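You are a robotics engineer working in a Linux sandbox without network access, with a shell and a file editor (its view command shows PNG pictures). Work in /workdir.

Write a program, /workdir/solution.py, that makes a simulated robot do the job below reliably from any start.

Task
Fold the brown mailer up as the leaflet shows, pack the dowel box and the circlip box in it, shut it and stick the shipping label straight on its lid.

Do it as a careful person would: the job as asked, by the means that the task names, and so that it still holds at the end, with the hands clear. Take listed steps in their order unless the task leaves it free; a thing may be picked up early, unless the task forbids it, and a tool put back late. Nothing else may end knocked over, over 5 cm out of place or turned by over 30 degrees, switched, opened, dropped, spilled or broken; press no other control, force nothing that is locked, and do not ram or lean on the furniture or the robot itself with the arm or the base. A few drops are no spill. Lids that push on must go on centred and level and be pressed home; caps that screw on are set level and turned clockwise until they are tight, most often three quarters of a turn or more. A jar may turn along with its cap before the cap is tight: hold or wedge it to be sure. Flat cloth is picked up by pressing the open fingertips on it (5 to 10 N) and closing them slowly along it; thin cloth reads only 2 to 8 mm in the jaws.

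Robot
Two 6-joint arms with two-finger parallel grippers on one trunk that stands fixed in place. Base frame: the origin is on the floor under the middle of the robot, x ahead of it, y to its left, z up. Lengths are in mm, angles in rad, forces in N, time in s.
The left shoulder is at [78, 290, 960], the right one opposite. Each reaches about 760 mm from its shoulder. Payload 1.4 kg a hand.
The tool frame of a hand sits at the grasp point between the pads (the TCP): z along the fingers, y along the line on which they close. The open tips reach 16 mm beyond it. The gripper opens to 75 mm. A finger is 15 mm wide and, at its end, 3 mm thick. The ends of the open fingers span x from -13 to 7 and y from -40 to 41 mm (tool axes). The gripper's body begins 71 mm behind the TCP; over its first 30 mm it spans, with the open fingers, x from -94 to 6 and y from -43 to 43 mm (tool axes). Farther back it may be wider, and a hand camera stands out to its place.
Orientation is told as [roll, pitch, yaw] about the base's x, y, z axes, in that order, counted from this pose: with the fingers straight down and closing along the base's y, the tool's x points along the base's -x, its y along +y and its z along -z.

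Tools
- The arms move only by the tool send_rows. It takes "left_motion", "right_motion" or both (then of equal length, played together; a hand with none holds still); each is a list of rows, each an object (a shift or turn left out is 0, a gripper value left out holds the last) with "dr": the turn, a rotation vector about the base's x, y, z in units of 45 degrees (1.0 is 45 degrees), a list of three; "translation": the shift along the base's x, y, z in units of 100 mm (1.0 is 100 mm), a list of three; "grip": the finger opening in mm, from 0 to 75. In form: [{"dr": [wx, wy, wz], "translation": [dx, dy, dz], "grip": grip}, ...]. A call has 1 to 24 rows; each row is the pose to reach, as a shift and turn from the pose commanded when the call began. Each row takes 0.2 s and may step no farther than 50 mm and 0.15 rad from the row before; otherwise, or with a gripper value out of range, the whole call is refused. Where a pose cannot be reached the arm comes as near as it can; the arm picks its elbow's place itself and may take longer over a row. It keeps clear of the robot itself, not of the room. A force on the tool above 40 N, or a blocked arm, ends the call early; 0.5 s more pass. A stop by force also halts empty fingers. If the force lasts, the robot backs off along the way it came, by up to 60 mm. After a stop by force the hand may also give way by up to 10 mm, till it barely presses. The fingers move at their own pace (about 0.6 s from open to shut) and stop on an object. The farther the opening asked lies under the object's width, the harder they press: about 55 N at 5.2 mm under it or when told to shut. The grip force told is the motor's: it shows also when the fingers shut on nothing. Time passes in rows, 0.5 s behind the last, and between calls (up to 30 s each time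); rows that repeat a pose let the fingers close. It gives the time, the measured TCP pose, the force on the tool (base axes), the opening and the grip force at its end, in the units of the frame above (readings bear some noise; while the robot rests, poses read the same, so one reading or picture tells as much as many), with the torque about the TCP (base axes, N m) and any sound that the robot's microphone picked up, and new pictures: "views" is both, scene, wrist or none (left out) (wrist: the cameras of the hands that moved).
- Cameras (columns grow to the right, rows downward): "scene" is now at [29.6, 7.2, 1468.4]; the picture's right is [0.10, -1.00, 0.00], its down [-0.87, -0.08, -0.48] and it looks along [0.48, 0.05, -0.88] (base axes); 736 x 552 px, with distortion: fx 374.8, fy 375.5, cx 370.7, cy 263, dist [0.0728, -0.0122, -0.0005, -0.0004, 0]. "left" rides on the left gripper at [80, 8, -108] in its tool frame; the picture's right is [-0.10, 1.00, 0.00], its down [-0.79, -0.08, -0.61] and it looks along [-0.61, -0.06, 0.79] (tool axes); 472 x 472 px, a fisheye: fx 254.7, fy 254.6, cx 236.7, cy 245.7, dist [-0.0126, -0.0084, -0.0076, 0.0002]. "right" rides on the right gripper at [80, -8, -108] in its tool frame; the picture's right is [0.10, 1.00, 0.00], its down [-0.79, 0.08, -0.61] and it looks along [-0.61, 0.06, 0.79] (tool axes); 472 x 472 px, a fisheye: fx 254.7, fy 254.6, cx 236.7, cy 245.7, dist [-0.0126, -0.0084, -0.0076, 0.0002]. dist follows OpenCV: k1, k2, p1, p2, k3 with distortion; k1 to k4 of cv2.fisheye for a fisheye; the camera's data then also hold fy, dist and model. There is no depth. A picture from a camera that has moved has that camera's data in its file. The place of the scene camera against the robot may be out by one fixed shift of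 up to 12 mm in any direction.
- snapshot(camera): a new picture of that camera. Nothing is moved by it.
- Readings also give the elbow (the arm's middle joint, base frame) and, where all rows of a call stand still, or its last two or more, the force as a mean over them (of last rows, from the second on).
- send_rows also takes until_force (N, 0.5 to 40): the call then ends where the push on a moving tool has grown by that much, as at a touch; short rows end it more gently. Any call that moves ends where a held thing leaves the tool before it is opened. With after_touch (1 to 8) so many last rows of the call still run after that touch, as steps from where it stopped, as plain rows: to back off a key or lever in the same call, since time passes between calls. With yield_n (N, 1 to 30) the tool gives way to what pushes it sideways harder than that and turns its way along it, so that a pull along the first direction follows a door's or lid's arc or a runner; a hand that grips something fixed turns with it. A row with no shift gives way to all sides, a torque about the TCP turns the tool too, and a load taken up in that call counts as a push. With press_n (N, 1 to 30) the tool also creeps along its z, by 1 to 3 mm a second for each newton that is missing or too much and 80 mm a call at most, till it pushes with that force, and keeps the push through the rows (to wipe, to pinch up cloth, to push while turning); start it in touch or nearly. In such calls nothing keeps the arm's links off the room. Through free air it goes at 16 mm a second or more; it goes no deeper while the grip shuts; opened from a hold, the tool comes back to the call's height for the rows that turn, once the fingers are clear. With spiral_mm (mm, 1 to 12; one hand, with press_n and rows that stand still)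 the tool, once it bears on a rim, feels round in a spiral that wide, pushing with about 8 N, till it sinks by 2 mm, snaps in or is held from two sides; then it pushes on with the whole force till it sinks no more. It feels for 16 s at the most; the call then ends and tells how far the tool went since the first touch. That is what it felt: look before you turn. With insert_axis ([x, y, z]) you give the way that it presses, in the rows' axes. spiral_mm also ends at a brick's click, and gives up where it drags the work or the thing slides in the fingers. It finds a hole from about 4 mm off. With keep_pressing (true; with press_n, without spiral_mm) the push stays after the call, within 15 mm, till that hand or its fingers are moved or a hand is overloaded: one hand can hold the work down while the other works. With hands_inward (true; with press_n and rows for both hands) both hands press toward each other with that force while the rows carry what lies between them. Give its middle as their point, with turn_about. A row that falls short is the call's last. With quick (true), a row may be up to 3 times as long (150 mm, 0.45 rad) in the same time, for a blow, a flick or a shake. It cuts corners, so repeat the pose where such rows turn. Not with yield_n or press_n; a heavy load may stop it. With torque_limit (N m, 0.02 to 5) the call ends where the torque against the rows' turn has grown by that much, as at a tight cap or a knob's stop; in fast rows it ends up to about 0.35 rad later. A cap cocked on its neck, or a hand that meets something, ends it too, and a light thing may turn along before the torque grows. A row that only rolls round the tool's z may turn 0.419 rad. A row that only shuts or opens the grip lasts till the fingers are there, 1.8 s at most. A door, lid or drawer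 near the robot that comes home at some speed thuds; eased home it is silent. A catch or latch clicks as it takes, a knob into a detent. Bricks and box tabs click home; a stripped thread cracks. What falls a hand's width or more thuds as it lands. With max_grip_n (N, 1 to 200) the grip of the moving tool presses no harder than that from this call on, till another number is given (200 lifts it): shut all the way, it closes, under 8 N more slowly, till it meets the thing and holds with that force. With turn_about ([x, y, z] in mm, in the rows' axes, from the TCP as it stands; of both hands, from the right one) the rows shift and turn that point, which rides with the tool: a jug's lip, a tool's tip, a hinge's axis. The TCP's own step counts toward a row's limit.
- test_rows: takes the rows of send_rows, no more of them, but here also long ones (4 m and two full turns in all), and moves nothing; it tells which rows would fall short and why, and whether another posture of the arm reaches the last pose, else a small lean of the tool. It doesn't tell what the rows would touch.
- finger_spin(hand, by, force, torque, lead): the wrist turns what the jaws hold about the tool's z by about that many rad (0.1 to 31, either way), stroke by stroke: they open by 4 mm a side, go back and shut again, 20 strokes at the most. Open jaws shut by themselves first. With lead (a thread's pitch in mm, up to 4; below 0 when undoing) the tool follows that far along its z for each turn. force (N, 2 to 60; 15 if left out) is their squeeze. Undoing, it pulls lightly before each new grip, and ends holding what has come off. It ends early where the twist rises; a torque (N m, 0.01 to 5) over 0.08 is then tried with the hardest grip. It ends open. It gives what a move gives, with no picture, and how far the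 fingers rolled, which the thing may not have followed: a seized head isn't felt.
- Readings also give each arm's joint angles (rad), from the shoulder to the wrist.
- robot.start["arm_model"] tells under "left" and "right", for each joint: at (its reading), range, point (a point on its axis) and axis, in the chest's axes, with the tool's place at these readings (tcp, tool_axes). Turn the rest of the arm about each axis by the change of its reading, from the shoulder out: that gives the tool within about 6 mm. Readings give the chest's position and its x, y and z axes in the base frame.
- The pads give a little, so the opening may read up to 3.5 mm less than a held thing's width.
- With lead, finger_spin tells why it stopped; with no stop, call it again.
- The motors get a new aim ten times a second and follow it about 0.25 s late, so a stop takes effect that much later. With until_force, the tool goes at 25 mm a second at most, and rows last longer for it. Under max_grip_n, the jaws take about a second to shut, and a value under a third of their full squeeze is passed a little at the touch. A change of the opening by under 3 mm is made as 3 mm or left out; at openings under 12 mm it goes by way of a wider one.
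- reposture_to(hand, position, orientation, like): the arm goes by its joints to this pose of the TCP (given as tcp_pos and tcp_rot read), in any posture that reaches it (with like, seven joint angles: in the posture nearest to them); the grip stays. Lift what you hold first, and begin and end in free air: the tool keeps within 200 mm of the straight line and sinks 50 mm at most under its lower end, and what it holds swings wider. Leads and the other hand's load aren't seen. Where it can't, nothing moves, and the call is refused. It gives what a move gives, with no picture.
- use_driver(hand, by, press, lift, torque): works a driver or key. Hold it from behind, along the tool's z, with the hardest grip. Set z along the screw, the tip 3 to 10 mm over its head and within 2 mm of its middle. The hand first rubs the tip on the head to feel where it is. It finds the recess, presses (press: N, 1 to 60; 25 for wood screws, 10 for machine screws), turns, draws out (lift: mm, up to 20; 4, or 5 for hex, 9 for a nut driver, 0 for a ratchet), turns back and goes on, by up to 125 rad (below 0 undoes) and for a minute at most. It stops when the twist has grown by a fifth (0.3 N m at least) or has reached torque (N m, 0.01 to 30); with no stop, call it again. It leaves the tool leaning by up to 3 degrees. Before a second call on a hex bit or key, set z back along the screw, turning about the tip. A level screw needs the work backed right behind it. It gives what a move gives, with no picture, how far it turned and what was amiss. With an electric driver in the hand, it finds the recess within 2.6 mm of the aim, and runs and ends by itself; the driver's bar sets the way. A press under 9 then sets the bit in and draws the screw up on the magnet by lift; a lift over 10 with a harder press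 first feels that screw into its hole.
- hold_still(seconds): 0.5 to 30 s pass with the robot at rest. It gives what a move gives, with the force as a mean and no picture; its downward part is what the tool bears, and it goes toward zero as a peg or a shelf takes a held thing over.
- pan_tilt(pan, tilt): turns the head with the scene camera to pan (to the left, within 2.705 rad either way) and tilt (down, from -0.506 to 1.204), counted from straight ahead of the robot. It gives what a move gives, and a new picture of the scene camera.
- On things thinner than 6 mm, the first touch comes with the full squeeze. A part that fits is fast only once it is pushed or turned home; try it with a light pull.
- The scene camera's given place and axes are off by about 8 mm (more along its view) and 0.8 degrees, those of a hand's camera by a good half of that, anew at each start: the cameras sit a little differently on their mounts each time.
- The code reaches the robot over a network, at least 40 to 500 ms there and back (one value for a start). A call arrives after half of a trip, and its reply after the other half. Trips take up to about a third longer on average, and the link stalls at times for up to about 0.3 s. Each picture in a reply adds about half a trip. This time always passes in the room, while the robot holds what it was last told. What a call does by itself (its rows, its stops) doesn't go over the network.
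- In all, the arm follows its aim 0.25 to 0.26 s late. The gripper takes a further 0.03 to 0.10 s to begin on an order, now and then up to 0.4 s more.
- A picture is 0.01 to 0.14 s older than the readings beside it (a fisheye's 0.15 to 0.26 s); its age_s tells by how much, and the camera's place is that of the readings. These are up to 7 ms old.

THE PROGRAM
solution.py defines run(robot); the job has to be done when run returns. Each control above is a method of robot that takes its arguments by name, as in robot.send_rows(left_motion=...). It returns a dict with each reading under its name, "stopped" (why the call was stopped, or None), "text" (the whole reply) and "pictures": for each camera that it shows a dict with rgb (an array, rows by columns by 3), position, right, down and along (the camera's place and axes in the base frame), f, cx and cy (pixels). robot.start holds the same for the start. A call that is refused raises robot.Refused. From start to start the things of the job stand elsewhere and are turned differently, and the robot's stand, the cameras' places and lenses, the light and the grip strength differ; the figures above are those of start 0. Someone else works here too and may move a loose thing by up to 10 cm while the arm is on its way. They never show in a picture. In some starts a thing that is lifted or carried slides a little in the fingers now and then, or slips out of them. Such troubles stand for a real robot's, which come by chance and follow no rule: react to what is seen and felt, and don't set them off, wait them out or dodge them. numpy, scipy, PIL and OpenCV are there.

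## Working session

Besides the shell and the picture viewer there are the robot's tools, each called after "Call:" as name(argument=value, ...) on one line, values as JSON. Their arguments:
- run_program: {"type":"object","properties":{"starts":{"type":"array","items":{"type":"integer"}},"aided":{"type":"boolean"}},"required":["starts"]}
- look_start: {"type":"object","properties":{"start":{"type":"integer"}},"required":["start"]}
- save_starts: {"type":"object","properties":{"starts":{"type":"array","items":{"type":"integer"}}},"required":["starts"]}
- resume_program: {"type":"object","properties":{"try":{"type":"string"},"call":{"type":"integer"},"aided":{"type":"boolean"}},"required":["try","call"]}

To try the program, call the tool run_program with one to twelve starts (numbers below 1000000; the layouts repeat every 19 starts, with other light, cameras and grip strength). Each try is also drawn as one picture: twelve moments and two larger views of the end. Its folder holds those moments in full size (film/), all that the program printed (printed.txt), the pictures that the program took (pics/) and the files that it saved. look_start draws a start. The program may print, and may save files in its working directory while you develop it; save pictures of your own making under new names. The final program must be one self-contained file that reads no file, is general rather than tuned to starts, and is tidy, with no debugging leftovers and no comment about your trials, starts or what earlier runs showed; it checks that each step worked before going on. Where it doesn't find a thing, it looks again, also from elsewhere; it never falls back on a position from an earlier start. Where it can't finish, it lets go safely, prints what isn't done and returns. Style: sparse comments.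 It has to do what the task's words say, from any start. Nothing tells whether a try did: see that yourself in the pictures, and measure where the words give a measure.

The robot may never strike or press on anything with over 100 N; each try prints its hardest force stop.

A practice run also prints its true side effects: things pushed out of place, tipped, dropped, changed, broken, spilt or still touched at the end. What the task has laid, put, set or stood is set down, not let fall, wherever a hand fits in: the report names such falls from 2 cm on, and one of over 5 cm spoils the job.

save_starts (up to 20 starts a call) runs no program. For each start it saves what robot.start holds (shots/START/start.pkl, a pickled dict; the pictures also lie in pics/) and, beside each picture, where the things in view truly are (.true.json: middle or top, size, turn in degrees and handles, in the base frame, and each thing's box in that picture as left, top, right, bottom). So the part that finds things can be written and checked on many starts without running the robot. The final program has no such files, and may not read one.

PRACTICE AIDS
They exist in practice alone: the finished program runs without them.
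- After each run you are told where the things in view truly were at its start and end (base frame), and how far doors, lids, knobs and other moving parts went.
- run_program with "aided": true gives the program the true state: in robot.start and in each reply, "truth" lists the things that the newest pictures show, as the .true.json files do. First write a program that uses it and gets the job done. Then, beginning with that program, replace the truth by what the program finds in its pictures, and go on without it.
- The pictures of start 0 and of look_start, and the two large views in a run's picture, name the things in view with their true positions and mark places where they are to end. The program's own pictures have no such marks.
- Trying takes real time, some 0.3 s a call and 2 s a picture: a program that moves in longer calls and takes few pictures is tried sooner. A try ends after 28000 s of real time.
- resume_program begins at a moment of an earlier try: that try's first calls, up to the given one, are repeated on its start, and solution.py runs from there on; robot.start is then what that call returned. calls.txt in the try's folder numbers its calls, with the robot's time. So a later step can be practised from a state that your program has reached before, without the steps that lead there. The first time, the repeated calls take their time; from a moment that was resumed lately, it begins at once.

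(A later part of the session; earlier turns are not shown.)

```bash
cd /workdir; cat src/f_motion.py src/g_paths.py
```

```text
# ---------------------------------------------------------------- motion

TIP = vec(7, 0, 16)        # the corner of the shut fingertips on the camera's side
TCP = vec(0, 0, 0)


class Way:
    """Puts the tool's point `at` on `point`, with that opening, exerting that force there.

    The hand gets there in rows of at most `pace` mm.
    """

    def __init__(self, point, turn, at=TIP, grip=None, force=(0, 0, 0), pace=30):
        self.point, self.force, self.grip, self.pace = vec(*point), vec(*force), grip, pace
        self.pose = frame(turn, point) @ shift(*-vec(*at))
        self.moment = np.cross(self.point - self.pose[:3, 3], self.force)

    def but(self, by=(0, 0, 0), **changes):
        at = apply(inverse(self.pose), self.point)
        values = {'grip': self.grip, 'force': self.force, 'pace': self.pace, **changes}
        return Way(self.point + by, self.pose[:3, :3], at, **values)

    def placed(self, T, side=RIGHT):
        """This way in the room, mirrored for the left hand."""
        way, mirror = copy(self), T @ np.diag([side, 1, 1, 1])
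        way.pose = mirror @ self.pose @ np.diag([1, side, 1, 1])
        way.point = apply(mirror, self.point)
        way.force, way.moment = mirror[:3, :3] @ self.force, side * mirror[:3, :3] @ self.moment
        return way

    def against(self, other, share):
        """Also bears a share of the force that the other hand exerts."""
        way = copy(self)
        way.force = self.force - share * other.force
        way.moment = self.moment - share * np.cross(other.point - self.pose[:3, 3], other.force)
        return way


def passage(arm, start, end, height):
    """Ways from a pose to a way: up to a height, across with the wrist turning as its joints allow, down."""
    a, b = (shift(0, 0, max(height - apply(T, TIP)[2], 0)) @ T for T in (start, end.pose))
    qa, qb = arm.solve(a), arm.solve(b)
    ways = [Way(apply(a, TIP) * (1 - t) + apply(b, TIP) * t, arm.forward(qa * (1 - t) + qb * t)[:3, :3], pace=45)
            for t in np.linspace(0, 1, int(abs(qb - qa).max() / 0.4) + 2)]
    for way in ways[1:]:
        way.grip = end.grip
    return ways + [end]


class Body:
    """Moves the hands along ways, while a hand that holds the work keeps pressing on it."""

    def __init__(self, robot):
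        self.robot, self.reply = robot, robot.start
        self.arms = {side: Arm(side) for side in SIDES}
        self.aims = {side: arm.read_pose(self.reply) for side, arm in self.arms.items()}
        self.holds = {}
        self.adrift = set()
        self.clicks = 0

    def call(self, control, **arguments):
        self.reply = {**self.reply, 'pictures': {}, **getattr(self.robot, control)(**arguments)}
        self.clicks += self.reply['text'].count('click')
        return self.reply

    def reading(self, side, name):
        return np.array(self.reply[f'{self.arms[side].name}_{name}'], float)

    def gap(self, side):
        return float(self.reading(side, 'finger_gap'))

    def pose(self, side):
        return self.arms[side].true_pose(self.arms[side].joints(self.reply))

    def lag(self, side, way):
        """How far the way's point on the tool is from its place."""
        return apply(self.pose(side) @ inverse(way.pose), way.point) - way.point

    def move(self, paths, wait=0, share=0.7):
        """Plays paths of equal length (side -> ways), then stands still for so many rows."""
        leader = next(iter(paths.values()))
        for side, hold in self.holds.items():
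            paths = {side: [hold.against(way, share) for way in leader], **paths}
        goals = [{side: (self.arms[side].command(way.pose, way.force, way.moment), way.grip, way.pace)
                  for side, way in zip(paths, ways)} for ways in zip(*paths.values())]
        goals += goals[-1:] * wait
        slips = 0
        while goals:
            rows = self.rows_to(goals)[:24]
            reply = self.send([row for row, _ in rows])
            stop = reply['stopped']
            if stop and 'left the tool' in reply['text'] and slips < 4:
                slips += 1
                stopped_in = re.search(r'stopped in row (\d+)', reply['text'])
                rows = rows[:int(stopped_in.group(1)) - 1] if stopped_in else []
            elif stop:
                raise Unfinished(f'a hand was stopped: {stop}')
            goals = goals[sum(last for _, last in rows):]

    def rows_to(self, goals):
        """Rows (side -> pose, grip) through the goals, each with whether it ends one."""
        rows, before = [], {side: (self.aims[side], None, 0) for side in goals[0]}
        for goal in goals:
            steps = [(difference(before[side][0], T), pace) for side, (T, _, pace) in goal.items()]
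            count = int(max(max(np.linalg.norm(d[:3]) / pace, np.linalg.norm(d[3:]) / 0.14) for d, pace in steps)) + 1
            for t in np.arange(1, count + 1) / count:
                row = {}
                for side, (T, grip, _) in goal.items():
                    start, opening, _ = before[side]
                    gradual = grip is not None and opening is not None
                    row[side] = blend(start, T, t), opening + (grip - opening) * t if gradual else grip
                rows.append((row, t == 1))
            before = goal
        return rows

    def send(self, rows):
        motions = {}
        for side in rows[0]:
            motion = motions[self.arms[side].name + '_motion'] = []
            for T, grip in (row[side] for row in rows):
                d = difference(self.aims[side], T)
                motion.append({'translation': (d[:3] / 100).tolist(), 'dr': (d[3:] / (np.pi / 4)).tolist(),
                               **({} if grip is None else {'grip': float(np.clip(grip, 0, 75))})})
        reply = self.call('send_rows', **motions)
        for side, arm in self.arms.items():
            short = re.search(arm.name + r' hand out of reach.*', reply['text'])
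            if short:
                self.adrift.add(side)
            if reply['stopped'] or short and str(len(rows)) in re.findall(r'\d+', short.group().split('(')[0]):
                self.aims[side] = arm.read_pose(reply)
            elif side in rows[-1]:
                self.aims[side] = rows[-1][side][0]
        return reply

    def travel(self, ends, height=TABLE + 110):
        """Takes free hands to their ways (side -> way) through the air."""
        paths = {side: passage(self.arms[side], self.pose(side), end, height) for side, end in ends.items()}
        count = max(map(len, paths.values()))
        self.move({side: path[:-1] + path[-2:-1] * (count - len(path)) + path[-1:] for side, path in paths.items()})
        for side in self.adrift & set(ends):
            self.adrift.remove(side)
            T = self.aims[side] = self.arms[side].read_pose(self.reply)
            self.call('reposture_to', hand=self.arms[side].name, position=T[:3, 3].tolist(),
                      orientation=Rotation.from_matrix(T[:3, :3] @ DOWN).as_euler('xyz').tolist())

    def press(self, side, way):
        """Lands on the way's point and presses down with its force; gives the way that does so."""
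        part = way.but(force=0.55 * way.force, pace=12)
        self.move({side: [way.but(-2 * UP, force=TCP, pace=5), part]}, wait=1)
        arm = self.arms[side]
        softness = (arm.jacobian(arm.joints(self.reply))[2] ** 2 / STIFFNESS).sum() / 1000
        excess = self.reading(side, 'force')[2] + part.force[2]
        way = way.but(UP * np.clip(excess * softness, -8, 8), pace=15)
        self.move({side: [way]}, wait=1)
        return way

    def dwell(self, seconds):
        self.call('hold_still', seconds=seconds)


# ---------------------------------------------------------------- paths in the mailer's frame

FRONT_CREASE, BACK_CREASE, SIDE_CREASE = vec(0, -54, 1.5), vec(0, 54, 1.5), vec(88, 0, 1.5)
LID_CREASE = vec(0, 54, 62.5)
OUT = vec(1, 0, 0)
HEIGHT = 63.0


def forth(angle):
    return vec(0, -cosd(angle), sind(angle))


def back(angle):
    return vec(0, cosd(angle), sind(angle))


def aside(angle):
    return vec(cosd(angle), 0, sind(angle))


def hand(yaw, pitch, roll=0):
    """At no turn the fingers point down and close along X, with the camera toward the front."""
    return rz(90 + yaw) @ ry(pitch) @ rx(roll) @ DOWN


def banked(bank, pitch=-20):
    return ry(bank) @ hand(0, pitch)


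def pad(opening, finger=1):
    return TIP + (0, finger * opening / 2, 0)


FACING = planar((0, 0, -90))
PARKED = Way((440, 230, 260), hand(0, 0), TCP, 75, pace=45)
LOOKS = [Way(point, hand(*turn), TCP, 75, pace=45) for point, turn in (
    ((117, 281, 114), (-7, -1, 5)), ((190, 313, 130), (54, -39, 33)), ((156, 413, 148), (92, -5, 12)),
    ((195, 375, 127), (123, -38, -33)), ((149, 345, 143), (87, -5, -35)))]
REST = Way((195, -10, 140), hand(65, -28), pace=45)


class Hook:
    """Lifts the edge of a flat flap by the friction of one pad, then works that pad under it."""

    def __init__(self, crease, direction, reach, yaw, finger, opening, lift, push):
        self.edge = lambda angle: crease + direction(angle) * reach
        corner, out = vec(-13, finger * opening / 2, 13), direction(0)

        def turn(t, twist=0):
            return hand(yaw - finger * (7 - 5 * t - twist), 16 - 34 * t, -finger * (12 + 4 * t))

        start = Way(self.edge(0), turn(0), corner, opening, pace=20)
        self.above = start.but(7 * out + 12 * UP)
        self.land = [start.but(7 * out - UP, pace=5), start.but(7 * out, force=-6.8 * UP, pace=7)]
        self.pick = [start.but(force=-out * push * part - UP * down)
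                     for part, down in ((0.5, 8), (1, 8), (1, 6.8), (1, 3.2))]
        self.pick += [start.but(self.edge(lift * t) - self.edge(0),
                                force=direction(lift * t + 90) * t - direction(lift * t) * push)
                      for t in (0.1, 0.35, 0.65, 1)]
        turns = [turn(t) for t in (0.2, 0.4, 0.6, 0.8, 1)] + [turn(1, 6), turn(1, 11)]
        self.walk = [Way(self.edge(lift), R, corner, opening, self.pick[-1].force, 20) for R in turns]
        self.out = out
        self.ways = [self.above, self.land[-1], self.pick[-1], self.walk[-1]]


# Front and back wall. The floor is tipped up by its front edge, the front wall is
# pinched and the floor let down again, which breaks the front crease.

FRONT_HOOK = Hook(vec(52, 54, 0), forth, 168.5, 90, 1, 30, 6.5, 7)
PRESS_BACK = Way((15, 92, 3), hand(88, -33, 18), grip=0, force=-18 * UP)
CLEAR_OF_BACK = [Way((170, 110, 130), hand(80, -25)), Way((230, 40, 150), hand(70, -25))]
PRESS_FLOOR = Way((62, 32, 3), hand(85, -33, 12), grip=0, force=-20 * UP)


def by_front_wall(angle):
    return Way(FRONT_CREASE + 52 * OUT + 40.5 * forth(angle), hand(90, -38, angle - 90), pace=25)


def tipping(angle):
    t = np.clip((angle - 28) / 42, 0, 1)
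    force = 2 * forth(angle + 90) - forth(angle) * np.interp(angle, (10, 25, 50, 80), (6, 4, 3, 0))
    return Way(FRONT_HOOK.edge(angle) - UP * np.clip((angle - 30) * 0.3, 0, 13),
               hand(99 - 9 * t, -18 - 14 * t, 12 * t - 16), (7, 15, 7), force=force, pace=20)


def pinching(point, turn, openings=(30, 15, 3)):
    """Shuts or opens the jaws with the outer pad standing still."""
    return [Way(point, turn, pad(gap), 0 if gap == 3 else gap) for gap in openings]


TIP_FLOOR = [tipping(angle) for angle in (10, 14, 18, 22, 28, 36, 44, 52, 60, 70, 80, 92)]
PINCH_FRONT = pinching(FRONT_HOOK.edge(92) - 22 * UP, hand(90, -32))
LOWER_FLOOR = [Way(BACK_CREASE + 52 * OUT + 108 * forth(angle) + 41 * UP, hand(90, -32), pace=12,
                   force=-UP * np.interp(angle, (0, 30, 70, 90), (3, 3, 5, 2)))
               for angle in (80, 70, 60, 50, 40, 30, 20, 10, 3, 0)]


def front_push(angle, force, pace):
    return Way(FRONT_CREASE + 52 * OUT + 42 * forth(angle) - 2 * forth(angle + 90),
               hand(90, -30, -np.clip((angle - 90) / 2, 0, 15)), pad(30), force=force, pace=pace)


FRONT_OVER = (pinching((52, -55.5, 44), hand(90, -30), (3, 16, 30))
              + [front_push(a, forth(a + 90) * f, 15) for a, f in ((90, 3), (105, 4.5), (120, 5.5), (135, 6.5))]
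              + [front_push(145, (0, 4.5, -9), 8), front_push(152, (0, 4.5, -15), 8)])
FRONT_BACK = [front_push(a, forth(a + 90) * f, 25) for a, f in ((135, 4), (115, 2), (95, 0))]
REGRIP_FRONT = pinching((52, -57, 42), hand(90, -38, -2))


def by_wing(wall, lid, away=0, grip=None, force=(0, 0, 0), pace=12):
    """Pinches the lid beside its wing; both angles count from the table."""
    point = BACK_CREASE + 76 * OUT + 61 * back(wall) + 86 * back(lid)
    point = point + away * (78 * OUT + 45 * back(lid))
    return Way(point, rx(max(lid, 42) - 90) @ hand(90, -50), TCP, grip, force, pace)


REACH_LID = [by_wing(37, 37, 1, 70, pace=40), by_wing(37, 37, 0, 70, pace=40)]
PINCH_LID = [by_wing(42, 42, grip=30), by_wing(42, 42, grip=0)]
BACK_OVER = [by_wing(wall, lid, force=(0, y, z)) for wall, lid, y, z in (
    (55, 55, -3, -1.5), (70, 70, -3, -3), (85, 85, -2.5, -5), (97, 97, -1.5, -7),
    (110, 98, -3.5, -13), (125, 96, -1, -16), (138, 94, 1, -16), (149, 92, 2, -20))]
BACK_BACK = ([by_wing(wall, lid, force=-f * UP) for wall, lid, f in ((140, 90, 10), (120, 80, 6), (100, 68, 3))]
             + [by_wing(88, 60, force=-2 * UP)] * 2 + [by_wing(88, 60, grip=20), by_wing(88, 60, grip=60),
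                                                       by_wing(88, 60, 1, 60, pace=25)])


def ear_paths(end):
    """Shut fingertips push the front (-1) or back (1) ear in: approach, push, return."""
    def way(x, y, z, twist, pitch, lean, angle=0, force=0, pace=14):
        return Way((x, -end * y, z), hand(90 - end * twist, pitch, -end * lean), (-3, 0, 15), 0,
                   force * vec(-sind(angle), -end * cosd(angle), 0), pace)

    if end < 0:
        near = [(175, -25, 70, 0, -30, 10), (165, -70, 24, 0, -30, 8), (145, -86, 20, 0, -30, 5),
                (124, -84, 18, 0, -30, 3)]
        push = [(124, -55, 16, 0, -30, 0, 20, 1), (122, -35, 14, 0, -30, 0, 50, 1)]
    else:
        near = [(155, -60, 95, 0, -33, 25), (140, -78, 58, 0, -33, 25), (128, -86, 32, 0, -33, 25)]
        push = [(126, -68, 32, 0, -33, 20, 5, 1), (123, -53, 25, 0, -35, 5, 25, 1), (120, -36, 15, 0, -33, -3, 50, 1)]
    push += [(112, -22, 13, -10, -30, 0, 75, 1), (92, -19, 12, -20, -33, 12, 100, 1),
             (76, -19, 12, -25, -33, 22, 120, 1), (64, -25, 12, -25, -33, 22, 135, 1.5),
             (57, -30, 12, -25, -33, 22, 145, 1.5)]
    leave = [(72, -19, 13, -22, -33, 20), (95, -16, 13, -20, -33, 15), (125, -10, 16, -10, -33, 10),
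             (150, -10, 75, 0, -30, 10)]
    return [way(*w, pace=30) for w in near], [way(*w) for w in push], [way(*w, pace=25) for w in leave]


EARS = {'front ear': ear_paths(-1), 'back ear': ear_paths(1)}

# Side walls. The inner wall is hooked, pinched and pulled up, then rolled over the ears by one
# finger, squeezed against the outer wall and slid down till its tabs click.

SIDE_HOOK = Hook(vec(88, 8, 0), aside, 127.5, 0, -1, 36, 8.5, 6)
CURL = [Way((x, -10, z), banked(bank), pad(36, -1), force=(-f, 0, f / 5), pace=10)
        for x, z, bank, f in ((209, 13, 22, 5), (205, 17, 30, 4), (198, 22, 35, 3), (188, 27, 35, 3), (178, 30, 35, 3))]


def by_inner_wall(outer, inner, grip=None, force=0, depth=30, pace=12):
    point = SIDE_CREASE + (0, -10, 0) + 61.5 * aside(outer) + 6.5 * aside((outer + inner) / 2) + depth * aside(inner)
    return Way(point, banked(90 - inner), TIP, grip, force * aside(outer + 90), pace)


def rolling(x, z, bank, opening, force=(0, 0, 0), y=-10, pitch=-20, pace=14):
    return Way((x, y, z), banked(bank, pitch), pad(opening), opening, force, pace)


def latching(z, grip=None, force=0, pace=6):
    return Way((84.75, 20, z), banked(-1, -46), TIP, grip, -force * UP, pace)


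PINCH_SIDE = by_inner_wall(8, 55, 0, pace=6)
RAISE_SIDE = [by_inner_wall(a, b, force=3.5) for a, b in ((20, 58), (35, 64), (50, 72), (65, 80), (80, 88), (92, 96))]
LEAVE_SIDE = [by_inner_wall(75, 85), by_inner_wall(58, 72), by_inner_wall(58, 72, 10), by_inner_wall(58, 72, 30),
              by_inner_wall(58, 72, 30, depth=80, pace=20)]
BEHIND_SIDE = [rolling(185, 128, 25, 62, pace=25), rolling(182, 80, 25, 62, pace=25)]
ROLL_OVER = [rolling(x, z, 25, 62, f * aside(angle + 90))
             for x, z, angle, f in ((155, 88, 70, 0.5), (125, 99, 85, 1), (95, 104, 105, 1.5), (66, 98, 130, 2.5))]
ROLL_FLAT = [rolling(50, 84, 20, 60, 3 * aside(245), pace=8), rolling(42, 66, 12, 54, 3 * aside(265), pace=8)]
ROLL_DOWN = [rolling(x, z, bank, opening, y=y, pitch=pitch, pace=7) for x, z, bank, opening, y, pitch in (
    (40, 52, 6, 51, -5, -24), (46, 40, 0, 47, 2, -30), (56, 33, -5, 39, 10, -38), (66, 26, -5, 29, 20, -46))]
OFF_SIDE = Way((85, 0, 95), banked(0, -35), grip=26, pace=20)


# The lid. Its lean counts from upright, toward the front. A flipped hand has its camera on top.

def on_lid(lean, x, along, inside=0):
    return LID_CREASE + rx(lean) @ (x, -inside, along)


def lid_hand(lean, slant, flip=1):
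    return rx(lean) @ hand(90 * flip, -slant * flip)


class LidGrip:
    """A pinch on the lid that presses the mailer down through the back wall."""

    def __init__(self, x, along, slant, flip=1, inside=0):
        self.x, self.along, self.slant, self.flip, self.inside = x, along, slant, flip, inside

    def way(self, lean, out=0, along=0, inside=0, grip=None, turned=None, pace=25):
        point = on_lid(lean, self.x + out, self.along + along, self.inside + inside)
        return Way(point, lid_hand(lean if turned is None else turned, self.slant, self.flip), grip=grip, pace=pace)

    def hold(self, lean, force):
        pose, foot = self.way(lean).pose, on_lid(lean, 0.6 * self.x, 0)
        return Way(foot, pose[:3, :3], apply(inverse(pose), foot), force=(0, -2, -force), pace=8)

    def leave(self, lean):
        return [self.way(lean, pace=10), self.way(lean, inside=6, grip=20), self.way(lean, inside=14, grip=60),
                self.way(lean, 165 - self.x, 40, 10, 60)]


LID_GRIP = LidGrip(62, 58, 55)
WING_GRIPS = {RIGHT: LidGrip(51, 56, 55, 1, 1.5), LEFT: LidGrip(51, 66, 50, -1, 1.5)}


def reach_for_lid(lean):
    return [LID_GRIP.way(lean + 8, 103, 47, grip=66, turned=lean + 20),
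            LID_GRIP.way(lean + 8, grip=66, turned=lean + 20)]


def wing_paths(grip):
    """The front finger gets behind a wing and sweeps it round onto the lid."""
    def way(x, inside, opening, angle=0, force=0, pace=10):
        return Way(on_lid(0, x, grip.along, inside), lid_hand(0, grip.slant, grip.flip), pad(opening, grip.flip),
                   opening, force * vec(-sind(angle), -cosd(angle), 0), pace)

    near = [way(173, 10, 60, pace=30), way(158, -25, 60, pace=30), way(116, -22, 60, pace=30)]
    sweep = [(116, -2, 60, 0, 1), (114, 12, 60, 20, 3), (106, 26, 60, 45, 3.5), (92, 35, 60, 70, 3.5),
             (76, 37, 54, 95, 3), (62, 33, 40, 100, 2.5), (54, 26, 28, 90, 1.5), (51, 16, 18)]
    return near, [way(*w) for w in sweep]


def tucking(along, inside, opening, angle=0, force=0, x=15, pace=10):
    return Way(on_lid(0, x, 104.5 + along, inside), lid_hand(0, 42), pad(opening), opening,
               force * vec(0, -cosd(angle), -sind(angle)), pace)


def steering(lean, turned, reach, slant, force):
    """The open jaws span the crease between lid and tuck flap and keep it folded."""
    flap = lean - 58
    span = reach * cosd(turned - flap) / cosd(lean - turned)
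    opening = reach * sind(turned - flap) + span * sind(lean - turned) + 4
    push = rx(lean) @ (0, -1, 0) * np.interp(lean, (0, 60), (2, 3.5)) * force / 5 + back(flap) * force
    return Way(on_lid(lean, 15, 104.5 - span, -1.5), lid_hand(turned, slant), pad(opening, -1), opening, push, 7)


def on_top(lean, turned, opening, force=0, along=80, pace=6):
    return Way(on_lid(lean, 7.5, along, -1.5), lid_hand(turned, 30), pad(opening, -1), opening, -force * UP, pace)


WINGS = {side: wing_paths(grip) for side, grip in WING_GRIPS.items()}
REACH_TUCK = [tucking(25, -15, 68, x=130, pace=30), tucking(30, -20, 68, x=70, pace=30), tucking(36, -18, 68, pace=30)]
SWEEP_TUCK = [tucking(*w) for w in (
    (40, -4, 68, 0, 1), (41, 6, 68, 5, 7), (39, 15, 68, 20, 8.5), (30, 25, 68, 45, 7.5), (14, 33, 68, 75, 7.5),
    (-2, 36, 68, 92, 7.5), (-17, 35, 68, 95, 7.5), (-20, 33, 50, 95, 7), (-22, 31, 35, 95, 6))]
HALF_SHUT = (10.5, 21, 31.5, 42)
STEER_HALF = [steering(a, 0.3 * a, 36 - 0.06 * a, 42 - 0.15 * a, 5 - 0.05 * a) for a in HALF_SHUT]
LEAVE_HALF = [WING_GRIPS[LEFT].way(42, *w, pace=20) for w in (
    (0, 0, 0), (0, 0, 1.5, 12), (19, 4, 4.5, 20), (74, 19, -1.5, 24), (114, 19, -31.5, 24))]
BACKSTOP = Way((0, 59, 42), lid_hand(-12, 42), grip=0, pace=7)
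REACH_BACK = [BACKSTOP.but((120, 26, 48)), BACKSTOP.but((30, 26, 15), pace=30), BACKSTOP.but((0, 20, 0), pace=30)]
STEER_DOWN = [steering(*w, 5) for w in ((44, 14, 33, 35), (52, 21, 32, 33), (58, 26, 30, 32), (65, 32, 29, 30),
                                        (73, 38, 27, 30))]
TUCK_IN = [on_top(76, 30, 44, 3), on_top(82, 18, 50, 4)]
OFF_LID = [on_top(75, 18, 50, pace=25), on_top(55, 10, 50, pace=25)]
PRESS_LID = Way(on_lid(90, 7.5, 85, -1.5), lid_hand(0, 30), grip=0, force=-12 * UP)

# The boxes and the label.

BOXES = {'dowel box': ((85, 50, 17), 'green', (27, 6, -90)), 'circlip box': ((75, 45, 18), 'blue', (-33, 6, -90))}
LABEL_SIZE, FEEDER_TOP, LABEL_SPOT = (60, 80, 0), 815.0, vec(20, 0, HEIGHT)


def box_grasp(size, pitch=-15):
    """Across a box, in its frame; the camera is toward its X."""
    return Way((7, 0, size[2] - 11), rz(180) @ ry(pitch) @ DOWN, pace=8)


def label_hand(point, heading, slope, grip=None, pace=6):
    """One finger above and one below the label, pointing along it and down by the slope."""
    turn = rz(heading) @ rx(-slope) @ np.array([(-1, 0, 0), (0, 0, 1), (0, 1, 0)], float)
    return Way(point, turn, (-3, 0, 14.5), grip, pace=pace)


def taking_label(heading, slope):
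    return [label_hand((0, y, z), heading, slope, grip, pace) for y, z, grip, pace in (
        (-62, 25, 30, 30), (-55, 8, 30, 10), (-27, 0, 30, 10), (-27, 0, 0, 6),
        (-33, 12, 0, 6), (-55, 25, 0, 6), (-80, 60, 0, 10))]


def laying(angle, heading, slope, grasp=(0, -25, 0)):
    """The label's far end stays on the lid while the held end comes down from that angle."""
    forward = rz(heading) @ (0, 1, 0)
    return label_hand(LABEL_SPOT + grasp + 70 * (forward * (1 - cosd(angle)) + UP * sind(angle)), heading, slope)


def dab(x, y, force=8):
    return Way(LABEL_SPOT + (x, y, 0), hand(90, -30), grip=0, force=-force * UP)
```

```bash
cd /workdir; cat src/h_plan.py; cat dev/wrap.py
```

```text
# ---------------------------------------------------------------- planning

FLOOR_CORNERS = cuboid((-88, 88), (-54, 54), [0])
STANDING = {'front': 86, 'back': 80, 'lid': -30}
DRAG_SPOTS = [vec(x * side, y, CARD) for side in SIDES
              for x, y in ((0, -80), (0, 170), (0, 225), (125, 10), (165, 0), (95, -82), (95, 85), (65, 170))]


def for_hand(side, *paths):
    return [(side, way) for path in paths for way in path]


class Stage:
    """What a stretch of the work asks of the mailer's place: ways, room for the card, table under some points."""

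    def __init__(self, ways, folds=(), supported=FLOOR_CORNERS, usual=(380, 0, -90)):
        self.ways, self.supported, self.usual = ways, supported, vec(*usual)
        self.card = apply(inverse(planar((0, 0, 0))), np.vstack(Mailer((0, 0, 0), folds).outlines(1))[::3])

    def placed(self, place):
        T = planar(place)
        return [(side, way.placed(T, side)) for side, way in self.ways]


def side_folds(side, outer=90, top=80, inner=99):
    return {('outer', side): outer, ('top', side): top, ('inner', side): inner}


def ear_folds(angle, sides=SIDES):
    return {(ear, side): angle for ear in EARS for side in sides}


def front_stage(first):
    ways = (for_hand(first, FRONT_HOOK.ways, TIP_FLOOR[::3], PINCH_FRONT[:1], LOWER_FLOOR[::3], FRONT_OVER[-1:])
            + for_hand(-first, [PRESS_BACK, PRESS_FLOOR], CLEAR_OF_BACK))
    return Stage(ways, supported=[*FLOOR_CORNERS, (52 * first, -119, 0)], usual=(352, -52 * first, 22 * first - 90))


def back_stage(first):
    ways = for_hand(first, [by_front_wall(88)]) + for_hand(-first, REACH_LID, BACK_OVER[1::2], BACK_BACK[-1:])
    return Stage(ways, {'front': 86, 'back': 35}, usual=(360, -40 * first, 15 * first - 90))


def ear_stage():
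    paths = [path[1::2] for paths in EARS.values() for path in paths] + [[by_front_wall(88)]]
    return Stage(for_hand(RIGHT, *paths) + for_hand(LEFT, *paths), STANDING)


def side_stage(side, first):
    ways = for_hand(side, SIDE_HOOK.ways, CURL[::2], [PINCH_SIDE], RAISE_SIDE[::2], LEAVE_SIDE[-1:], BEHIND_SIDE,
                    ROLL_OVER[::3], [latching(14), by_front_wall(93)])
    ways += for_hand(-side, [*reach_for_lid(-38), LID_GRIP.way(-25)] if first else [by_front_wall(93)])
    folds = {**STANDING, **ear_folds(85), **({} if first else side_folds(-side))}
    return Stage(ways, folds, [*FLOOR_CORNERS, (240 * side, 8, 0)])


def closing_stage(heading, slope):
    packing = [box_grasp(size).placed(planar(place, CARD)) for size, _, place in BOXES.values()]
    ways = for_hand(RIGHT, packing, WINGS[RIGHT][0], WINGS[RIGHT][1][2::3], REACH_TUCK, SWEEP_TUCK[::3],
                    STEER_DOWN[::4], [PRESS_LID, dab(0, 25)])
    ways += for_hand(LEFT, reach_for_lid(-30), WINGS[LEFT][0], WINGS[LEFT][1][2::3], LEAVE_HALF[::2], REACH_BACK,
                     [BACKSTOP], [laying(angle, heading, slope).placed(np.eye(4), LEFT) for angle in (5, 43)])
    return Stage(ways, {**STANDING, **ear_folds(90), **side_folds(RIGHT), **side_folds(LEFT)}, usual=(388, 10, -96))


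class Room:
    """What stands on the table, and the choice of places and ways that keep clear of it."""

    def __init__(self, arms, table, leaflet, label):
        self.arms, (self.front, self.right), self.leaflet = arms, table, leaflet
        self.feeder = Block((*apply(label.frame, (0, 31, 0))[:2], label.place[2]), (120, 144, FEEDER_TOP - TABLE))

    def solids(self, ways):
        """For each hand: the poses of its ways, its joints there, and points on the hand and forearm."""
        for side, arm in self.arms.items():
            poses = np.array([way.pose for other, way in ways if other == side])
            if len(poses):
                q = arm.joints_for(poses)
                yield poses, q, np.concatenate(arm.solids(q + arm.error[3:9], 50)[:-1], 1)

    def strain(self, ways, blocks=None):
        """Shortfalls of joint room and of clearance; one is slight."""
        parts = []
        for poses, q, points in self.solids(ways):
            reach = np.linalg.norm(points[:, [0, 16]].mean(1) - apply(poses, TIP), axis=1)
            parts += [(12 - joint_room(q)) / 4, (reach - 20) / 5, (35 - CHEST_PLATE.distance(points).min(1)) / 7]
            parts += [(28 - block.distance(points).min(1)) / 8
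                      for block in ([self.leaflet, self.feeder] if blocks is None else blocks)]
        return np.maximum(np.concatenate(parts), 0)

    def inside(self, points):
        return np.minimum(points[..., 0] - self.front, points[..., 1] - self.right)

    def misfit(self, place, stage):
        card = apply(planar(place), stage.card)
        clear = [block.distance(card).min() for block in (self.leaflet, self.feeder)]
        clear.append(self.inside(apply(planar(place), stage.supported)).min())
        return np.r_[self.strain(stage.placed(place)), np.maximum(22 - vec(*clear), 0) / 4,
                     (place - stage.usual) / (60, 60, 10)]

    def cost(self, place, stage):
        return float((self.misfit(place, stage) ** 2).sum())

    def best_place(self, stage):
        return least_squares(self.misfit, stage.usual, x_scale=(10, 10, 2), args=(stage,), max_nfev=25).x

    def label_grasp(self, label):
        """Heading and slope of the hand that takes the label, the slope to lay it with, and the stage for that."""
        options = []
        for heading in range(-40, 51, 10):
            def taking(slope):
                ways = [way.placed(label.frame) for way in taking_label(heading, slope)]
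                return (self.strain(for_hand(LEFT, ways), [self.leaflet]) ** 2).sum() + ((slope - 26) / 5) ** 2

            take = min(range(18, 41, 2), key=taking)
            for lay in (30, 38):
                stage = closing_stage(heading, lay)
                cost = taking(take) + self.cost(self.best_place(stage), stage) + (heading / 30) ** 2 + lay / 16
                options.append((cost, heading, take, lay, stage))
        return min(options, key=lambda option: option[0])[1:]

    def swept(self, stages, places):
        """Points low over the table that the mailer or a hand will pass."""
        points = []
        for stage, place in zip(stages, places):
            points += [apply(planar(place), stage.card)]
            points += [solid.reshape(-1, 3) for _, _, solid in self.solids(stage.placed(place))]
        points = np.vstack(points)
        return points[points[:, 2] < TABLE + 45]

    def grasp_cost(self, box, others):
        way = box_grasp(box.size).placed(box.frame)
        strain = self.strain(for_hand(RIGHT, [way, way.but(100 * UP)]), [self.leaflet, self.feeder, *others])
        return float((strain ** 2).sum())

    def turned_for_grasp(self, box, others=()):
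        return min((box, box.changed(by=(0, 0, 180))), key=lambda turned: self.grasp_cost(turned, others))

    def pull(self, box):
        """Shut fingers, leaning toward the shoulder, get behind a far box and draw it nearer."""
        toward = box.frame[:3, 3] - self.arms[RIGHT].base
        heading = np.degrees(np.arctan2(toward[1], toward[0]))
        T = planar((*box.place[:2], heading - 90))
        depth = apply(inverse(T), box.outlines()[0])[:, 1].max()
        way = Way((0, depth + 16, 5), hand(90, 0, -38), (-3, 0, 15), 0, pace=10)
        nearer = np.hypot(*toward[:2]) - 490
        return [way.but(by).placed(T) for by in (35 * UP, TCP, (0, -16 - nearer, 0), (0, -nearer, 35))]

    def parking(self, box, others, swept):
        """A near place for a box out of the way."""
        tree, options = cKDTree(swept[:, :2]), []
        for x, y, yaw in product(range(200, 700, 20), range(-500, -80, 20), (90, 135, 180, 225)):
            spot = box.changed(by=vec(x, y, yaw) - box.place)
            rim = spot.outlines()[0][::4]
            clear = min(tree.query(rim[:, :2])[0].min() - 10, self.inside(rim).min() + 15,
                        *(block.distance(rim).min() for block in (self.leaflet, *others)))
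            options.append((max(35 - clear, 0) + np.linalg.norm((spot.place - box.place)[:2]) / 60, spot))
        options.sort(key=lambda option: option[0])
        return min(options[:80], key=lambda option: option[0] + self.grasp_cost(option[1], others))[1]

    def drag_stroke(self, place, goal):
        """Ways for both hands that press on the blank and slide it toward the goal; they slip by a third."""
        def stroke(side, spot, end):
            middle = apply(planar(place), (0, 60, 0))
            turn, move = wrapped(end - place)[2], apply(planar(end), (0, 60, 0)) - middle
            points = [middle + move * t + rz(turn * t) @ (apply(planar(place), spot) - middle)
                      for t in np.linspace(0, 1.45, 5)]
            return [Way(point, rz(-90) @ hand(50 * side, -20), grip=0, pace=14,
                        force=3 * ahead / max(np.linalg.norm(ahead), 1) - 6 * UP)
                    for point, ahead in zip(points, np.gradient(points, axis=0))]

        far = max(np.linalg.norm(apply(planar(goal), spot) - apply(planar(place), spot)) for spot in DRAG_SPOTS[3::8])
        end = between(place, goal, 1 / np.ceil(far / 65))
        options = []
        for spots in permutations(DRAG_SPOTS[:8] + DRAG_SPOTS[11:], 2):
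            paths = {side: stroke(side, spot, end) for side, spot in zip(SIDES, spots)}
            apart = min((b.point - a.point)[1] for a, b in zip(*paths.values()))
            if apart > 150:
                ways = [(side, way) for side in SIDES for way in paths[side][::4]]
                edge = min(self.inside(way.point) for _, way in ways)
                middle = np.linalg.norm(np.mean(spots, 0)[:2] - (0, 50))
                cost = ((self.strain(ways) ** 2).sum() + max(20 - edge, 0) + (max(220 - apart, 0) / 40) ** 2
                        + (middle / 40) ** 2 + (max(abs(spot[0]) for spot in spots) > 150))
                options.append((cost, paths))
        return min(options, key=lambda option: option[0])[1], end


def between(place, goal, t):
    """A place on the way to the goal, turning about the middle of the blank."""
    yaw = place[2] + wrapped(goal[2] - place[2]) * t
    middle = apply(planar(place), (0, 60, 0)) * (1 - t) + apply(planar(goal), (0, 60, 0)) * t
    return vec(*(middle - rz(yaw) @ (0, 60, 0))[:2], yaw)


# development wrapper: logs, truth comparison, state pickles for resuming
import sys,os,glob,pickle,time,inspect,json,types
import numpy as np, cv2
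here=os.path.dirname(os.path.abspath(__file__))
import core
from core import *
np.set_printoptions(precision=0,suppress=True,linewidth=200)
CFG=json.load(open('/workdir/dev/cfg.json'))
class S: n=0; A={}; M=None; things={}; out=None; job=None; t0=time.time()
def log(*a):
    print(S.n,*a,file=S.out,flush=True)
def short(n): return ''.join(w[0] for w in n.split()[2:]) if n.count(' ')>2 else 'lid'
def where():
    return '/'.join(f.function for f in inspect.stack(0)[::-1] if f.filename.endswith('core.py') and f.function not in('move','send','call','<lambda>','<listcomp>','<dictcomp>'))[-46:]
def truth_line():
    o=''
    if S.M is not None: o+='M%.0f,%.0f,%.0f'%tuple(S.M[:3])+(' z%.0f t%s'%tuple(S.M[3:]) if S.M[3]>742.5 else '')
    ch={k:v for k,v in S.A.items() if abs(v-S.P.get(k,0))>2.5}; S.P.update(ch)
    return o+' '+' '.join(f'{k}={v:.0f}' for k,v in ch.items())
S.P={}
_call=Body.call
def call(self,control,**k):
    r=_call(self,control,**k); S.n+=1
    for t in r.get('truth',[]):
        if 'now' in t: S.A[short(t['name'])]=t['now']
        elif t['name']=='brown mailer': S.M=(*t['centre'][:2],t['yaw'],t['centre'][2],t['tilt'])
        elif 'centre' in t: S.things[t['name']]=t
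    odd=[l for l in r['text'].split('\n') if l and not l.startswith(('time_s','left_','right_','chest','head','stops so far','left joints','right joints'))]
    if odd and control in('send_rows','hold_still'): log('!!',' | '.join(odd)[:230])
    return r
Body.call=call
_move=Body.move
def move(self,paths,wait=0,share=0.7):
    try: _move(self,paths,wait,share)
    finally:
        w=where(); o=w
        if not w.endswith('travel'):
            R=S.job.mailer.frame[:3,:3] if S.job.mailer else np.eye(3)
            for side,p in paths.items():
                P=apply(inverse(S.job.mailer.frame),p[-1].point)
                o+=f" {'R' if side>0 else 'L'}{P} lag{R.T@self.lag(side,p[-1])} f{R.T@self.reading(side,'force')} g{self.gap(side):.1f}"
            log(o,truth_line())
Body.move=move
_view=Job.view
def view(self,side=None):
    v=_view(self,side); name=self.body.arms[side].name if side else 'scene'
    pic=dict(v.lens); pic['rgb']=cv2.imencode('.png',np.asarray(pic['rgb']))[1]
    r={k:x for k,x in self.body.reply.items() if k not in('pictures','arm_model')}
    pickle.dump(dict(pic=pic,name=name,reply=r,side=side,sight=self.sight,mailer=self.mailer,A=dict(S.A),M=S.M,things=dict(S.things),where=where()),open(f'v{S.n:03d}{name[0]}.pkl','wb'))
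    return v
Job.view=view
NAMES={'front':'fw','back':'bw','lid':'lid','tuck':'tf'}
for s,c in((1,'r'),(-1,'l')): NAMES.update({('outer',s):c+'ow',('top',s):c+'wt',('inner',s):c+'iw',('front ear',s):c+'fe',('back ear',s):c+'be',('wing',s):c+'lw'})
_fit=core.fit_shape
def fit(views,shape,doubts=(),reach=14):
    m,share=_fit(views,shape,doubts,reach); o=f'  fit {shape.ink} {m.place} share {share:.2f}'
    if shape.ink=='card' and S.M is not None:
        e=wrapped(m.place-S.M[:3]); o+=' err %.1f,%.1f,%.1f '%tuple(e)+' '.join(f'{NAMES[k]}={m.folds[k]:.0f}({S.A.get(NAMES[k],0):.0f})' for k in dict(doubts))
    for n,ink in(('dowel box','green'),('circlip box','blue'),('shipping label','paper')):
        if shape.ink==ink and n in S.things:
            t=S.things[n]; c=m.frame[:3,3]; o+=' err %.1f,%.1f,%.1f'%(c[0]-t['centre'][0],c[1]-t['centre'][1],wrapped(np.degrees(np.arctan2(m.frame[1,0],m.frame[0,0]))-t['yaw'],180))
    log(o,f'[{len(views)}]'); return m,share
core.fit_shape=fit
_look=Job.look
def look(self,*a,**k):
    if CFG.get('wrist') and not getattr(S,'dry',0):
        for side in self.body.holds: self.view(side)
    _look(self,*a,**k)
Job.look=look
def key(r): return np.r_[r['left_joint angles'],r['right_joint angles'],r['time_s']*.001]
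def run(robot):
    S.out=open('log.txt','w'); job=S.job=Job(robot); begin=0
    if robot.start['time_s']>0:
        best=(9,None)
        for f in sorted(glob.glob('/workdir/runs/*/state*.key'))[::-1][:400]:
            e=abs(np.loadtxt(f)-key(robot.start)).max()
            if e<best[0]-1e-4: best=(e,f)
        st=pickle.load(open(best[1][:-3]+'pkl','rb')); job=S.job=st['job']; job.body.robot=robot; begin=st['step']; S.n=st['n']; S.A,S.M,S.things=st['truth']
        log('restored',best)
    for i,(name,step) in list(enumerate(job.steps()))[begin:CFG.get('until',99)]:
        job.body.robot=None; rep=job.body.reply; job.body.reply={**rep,'pictures':{}}
        pickle.dump(dict(job=job,step=i,n=S.n,truth=(S.A,S.M,S.things)),open(f'state{i:02d}.pkl','wb')); np.savetxt(f'state{i:02d}.key',key(rep)); job.body.robot=robot
        log('==',i,name,'t=%.0f real=%.0f'%(rep['time_s'],time.time()-S.t0))
        try: step()
        except (Unfinished,robot.Refused) as e:
            log('FAILED',e); print('FAILED',i,name,e,'call',S.n)
            if not getattr(S,'dry',0):
                for side in (None,1,-1): job.view(side)
            return
    log('== end',' '.join(f'{k}={v:.0f}' for k,v in S.A.items()),{k:(t['centre'],t['yaw'],t['tilt']) for k,t in S.things.items()},'t=%.0f real=%.0f'%(job.body.reply['time_s'],time.time()-S.t0)); print('end')
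```

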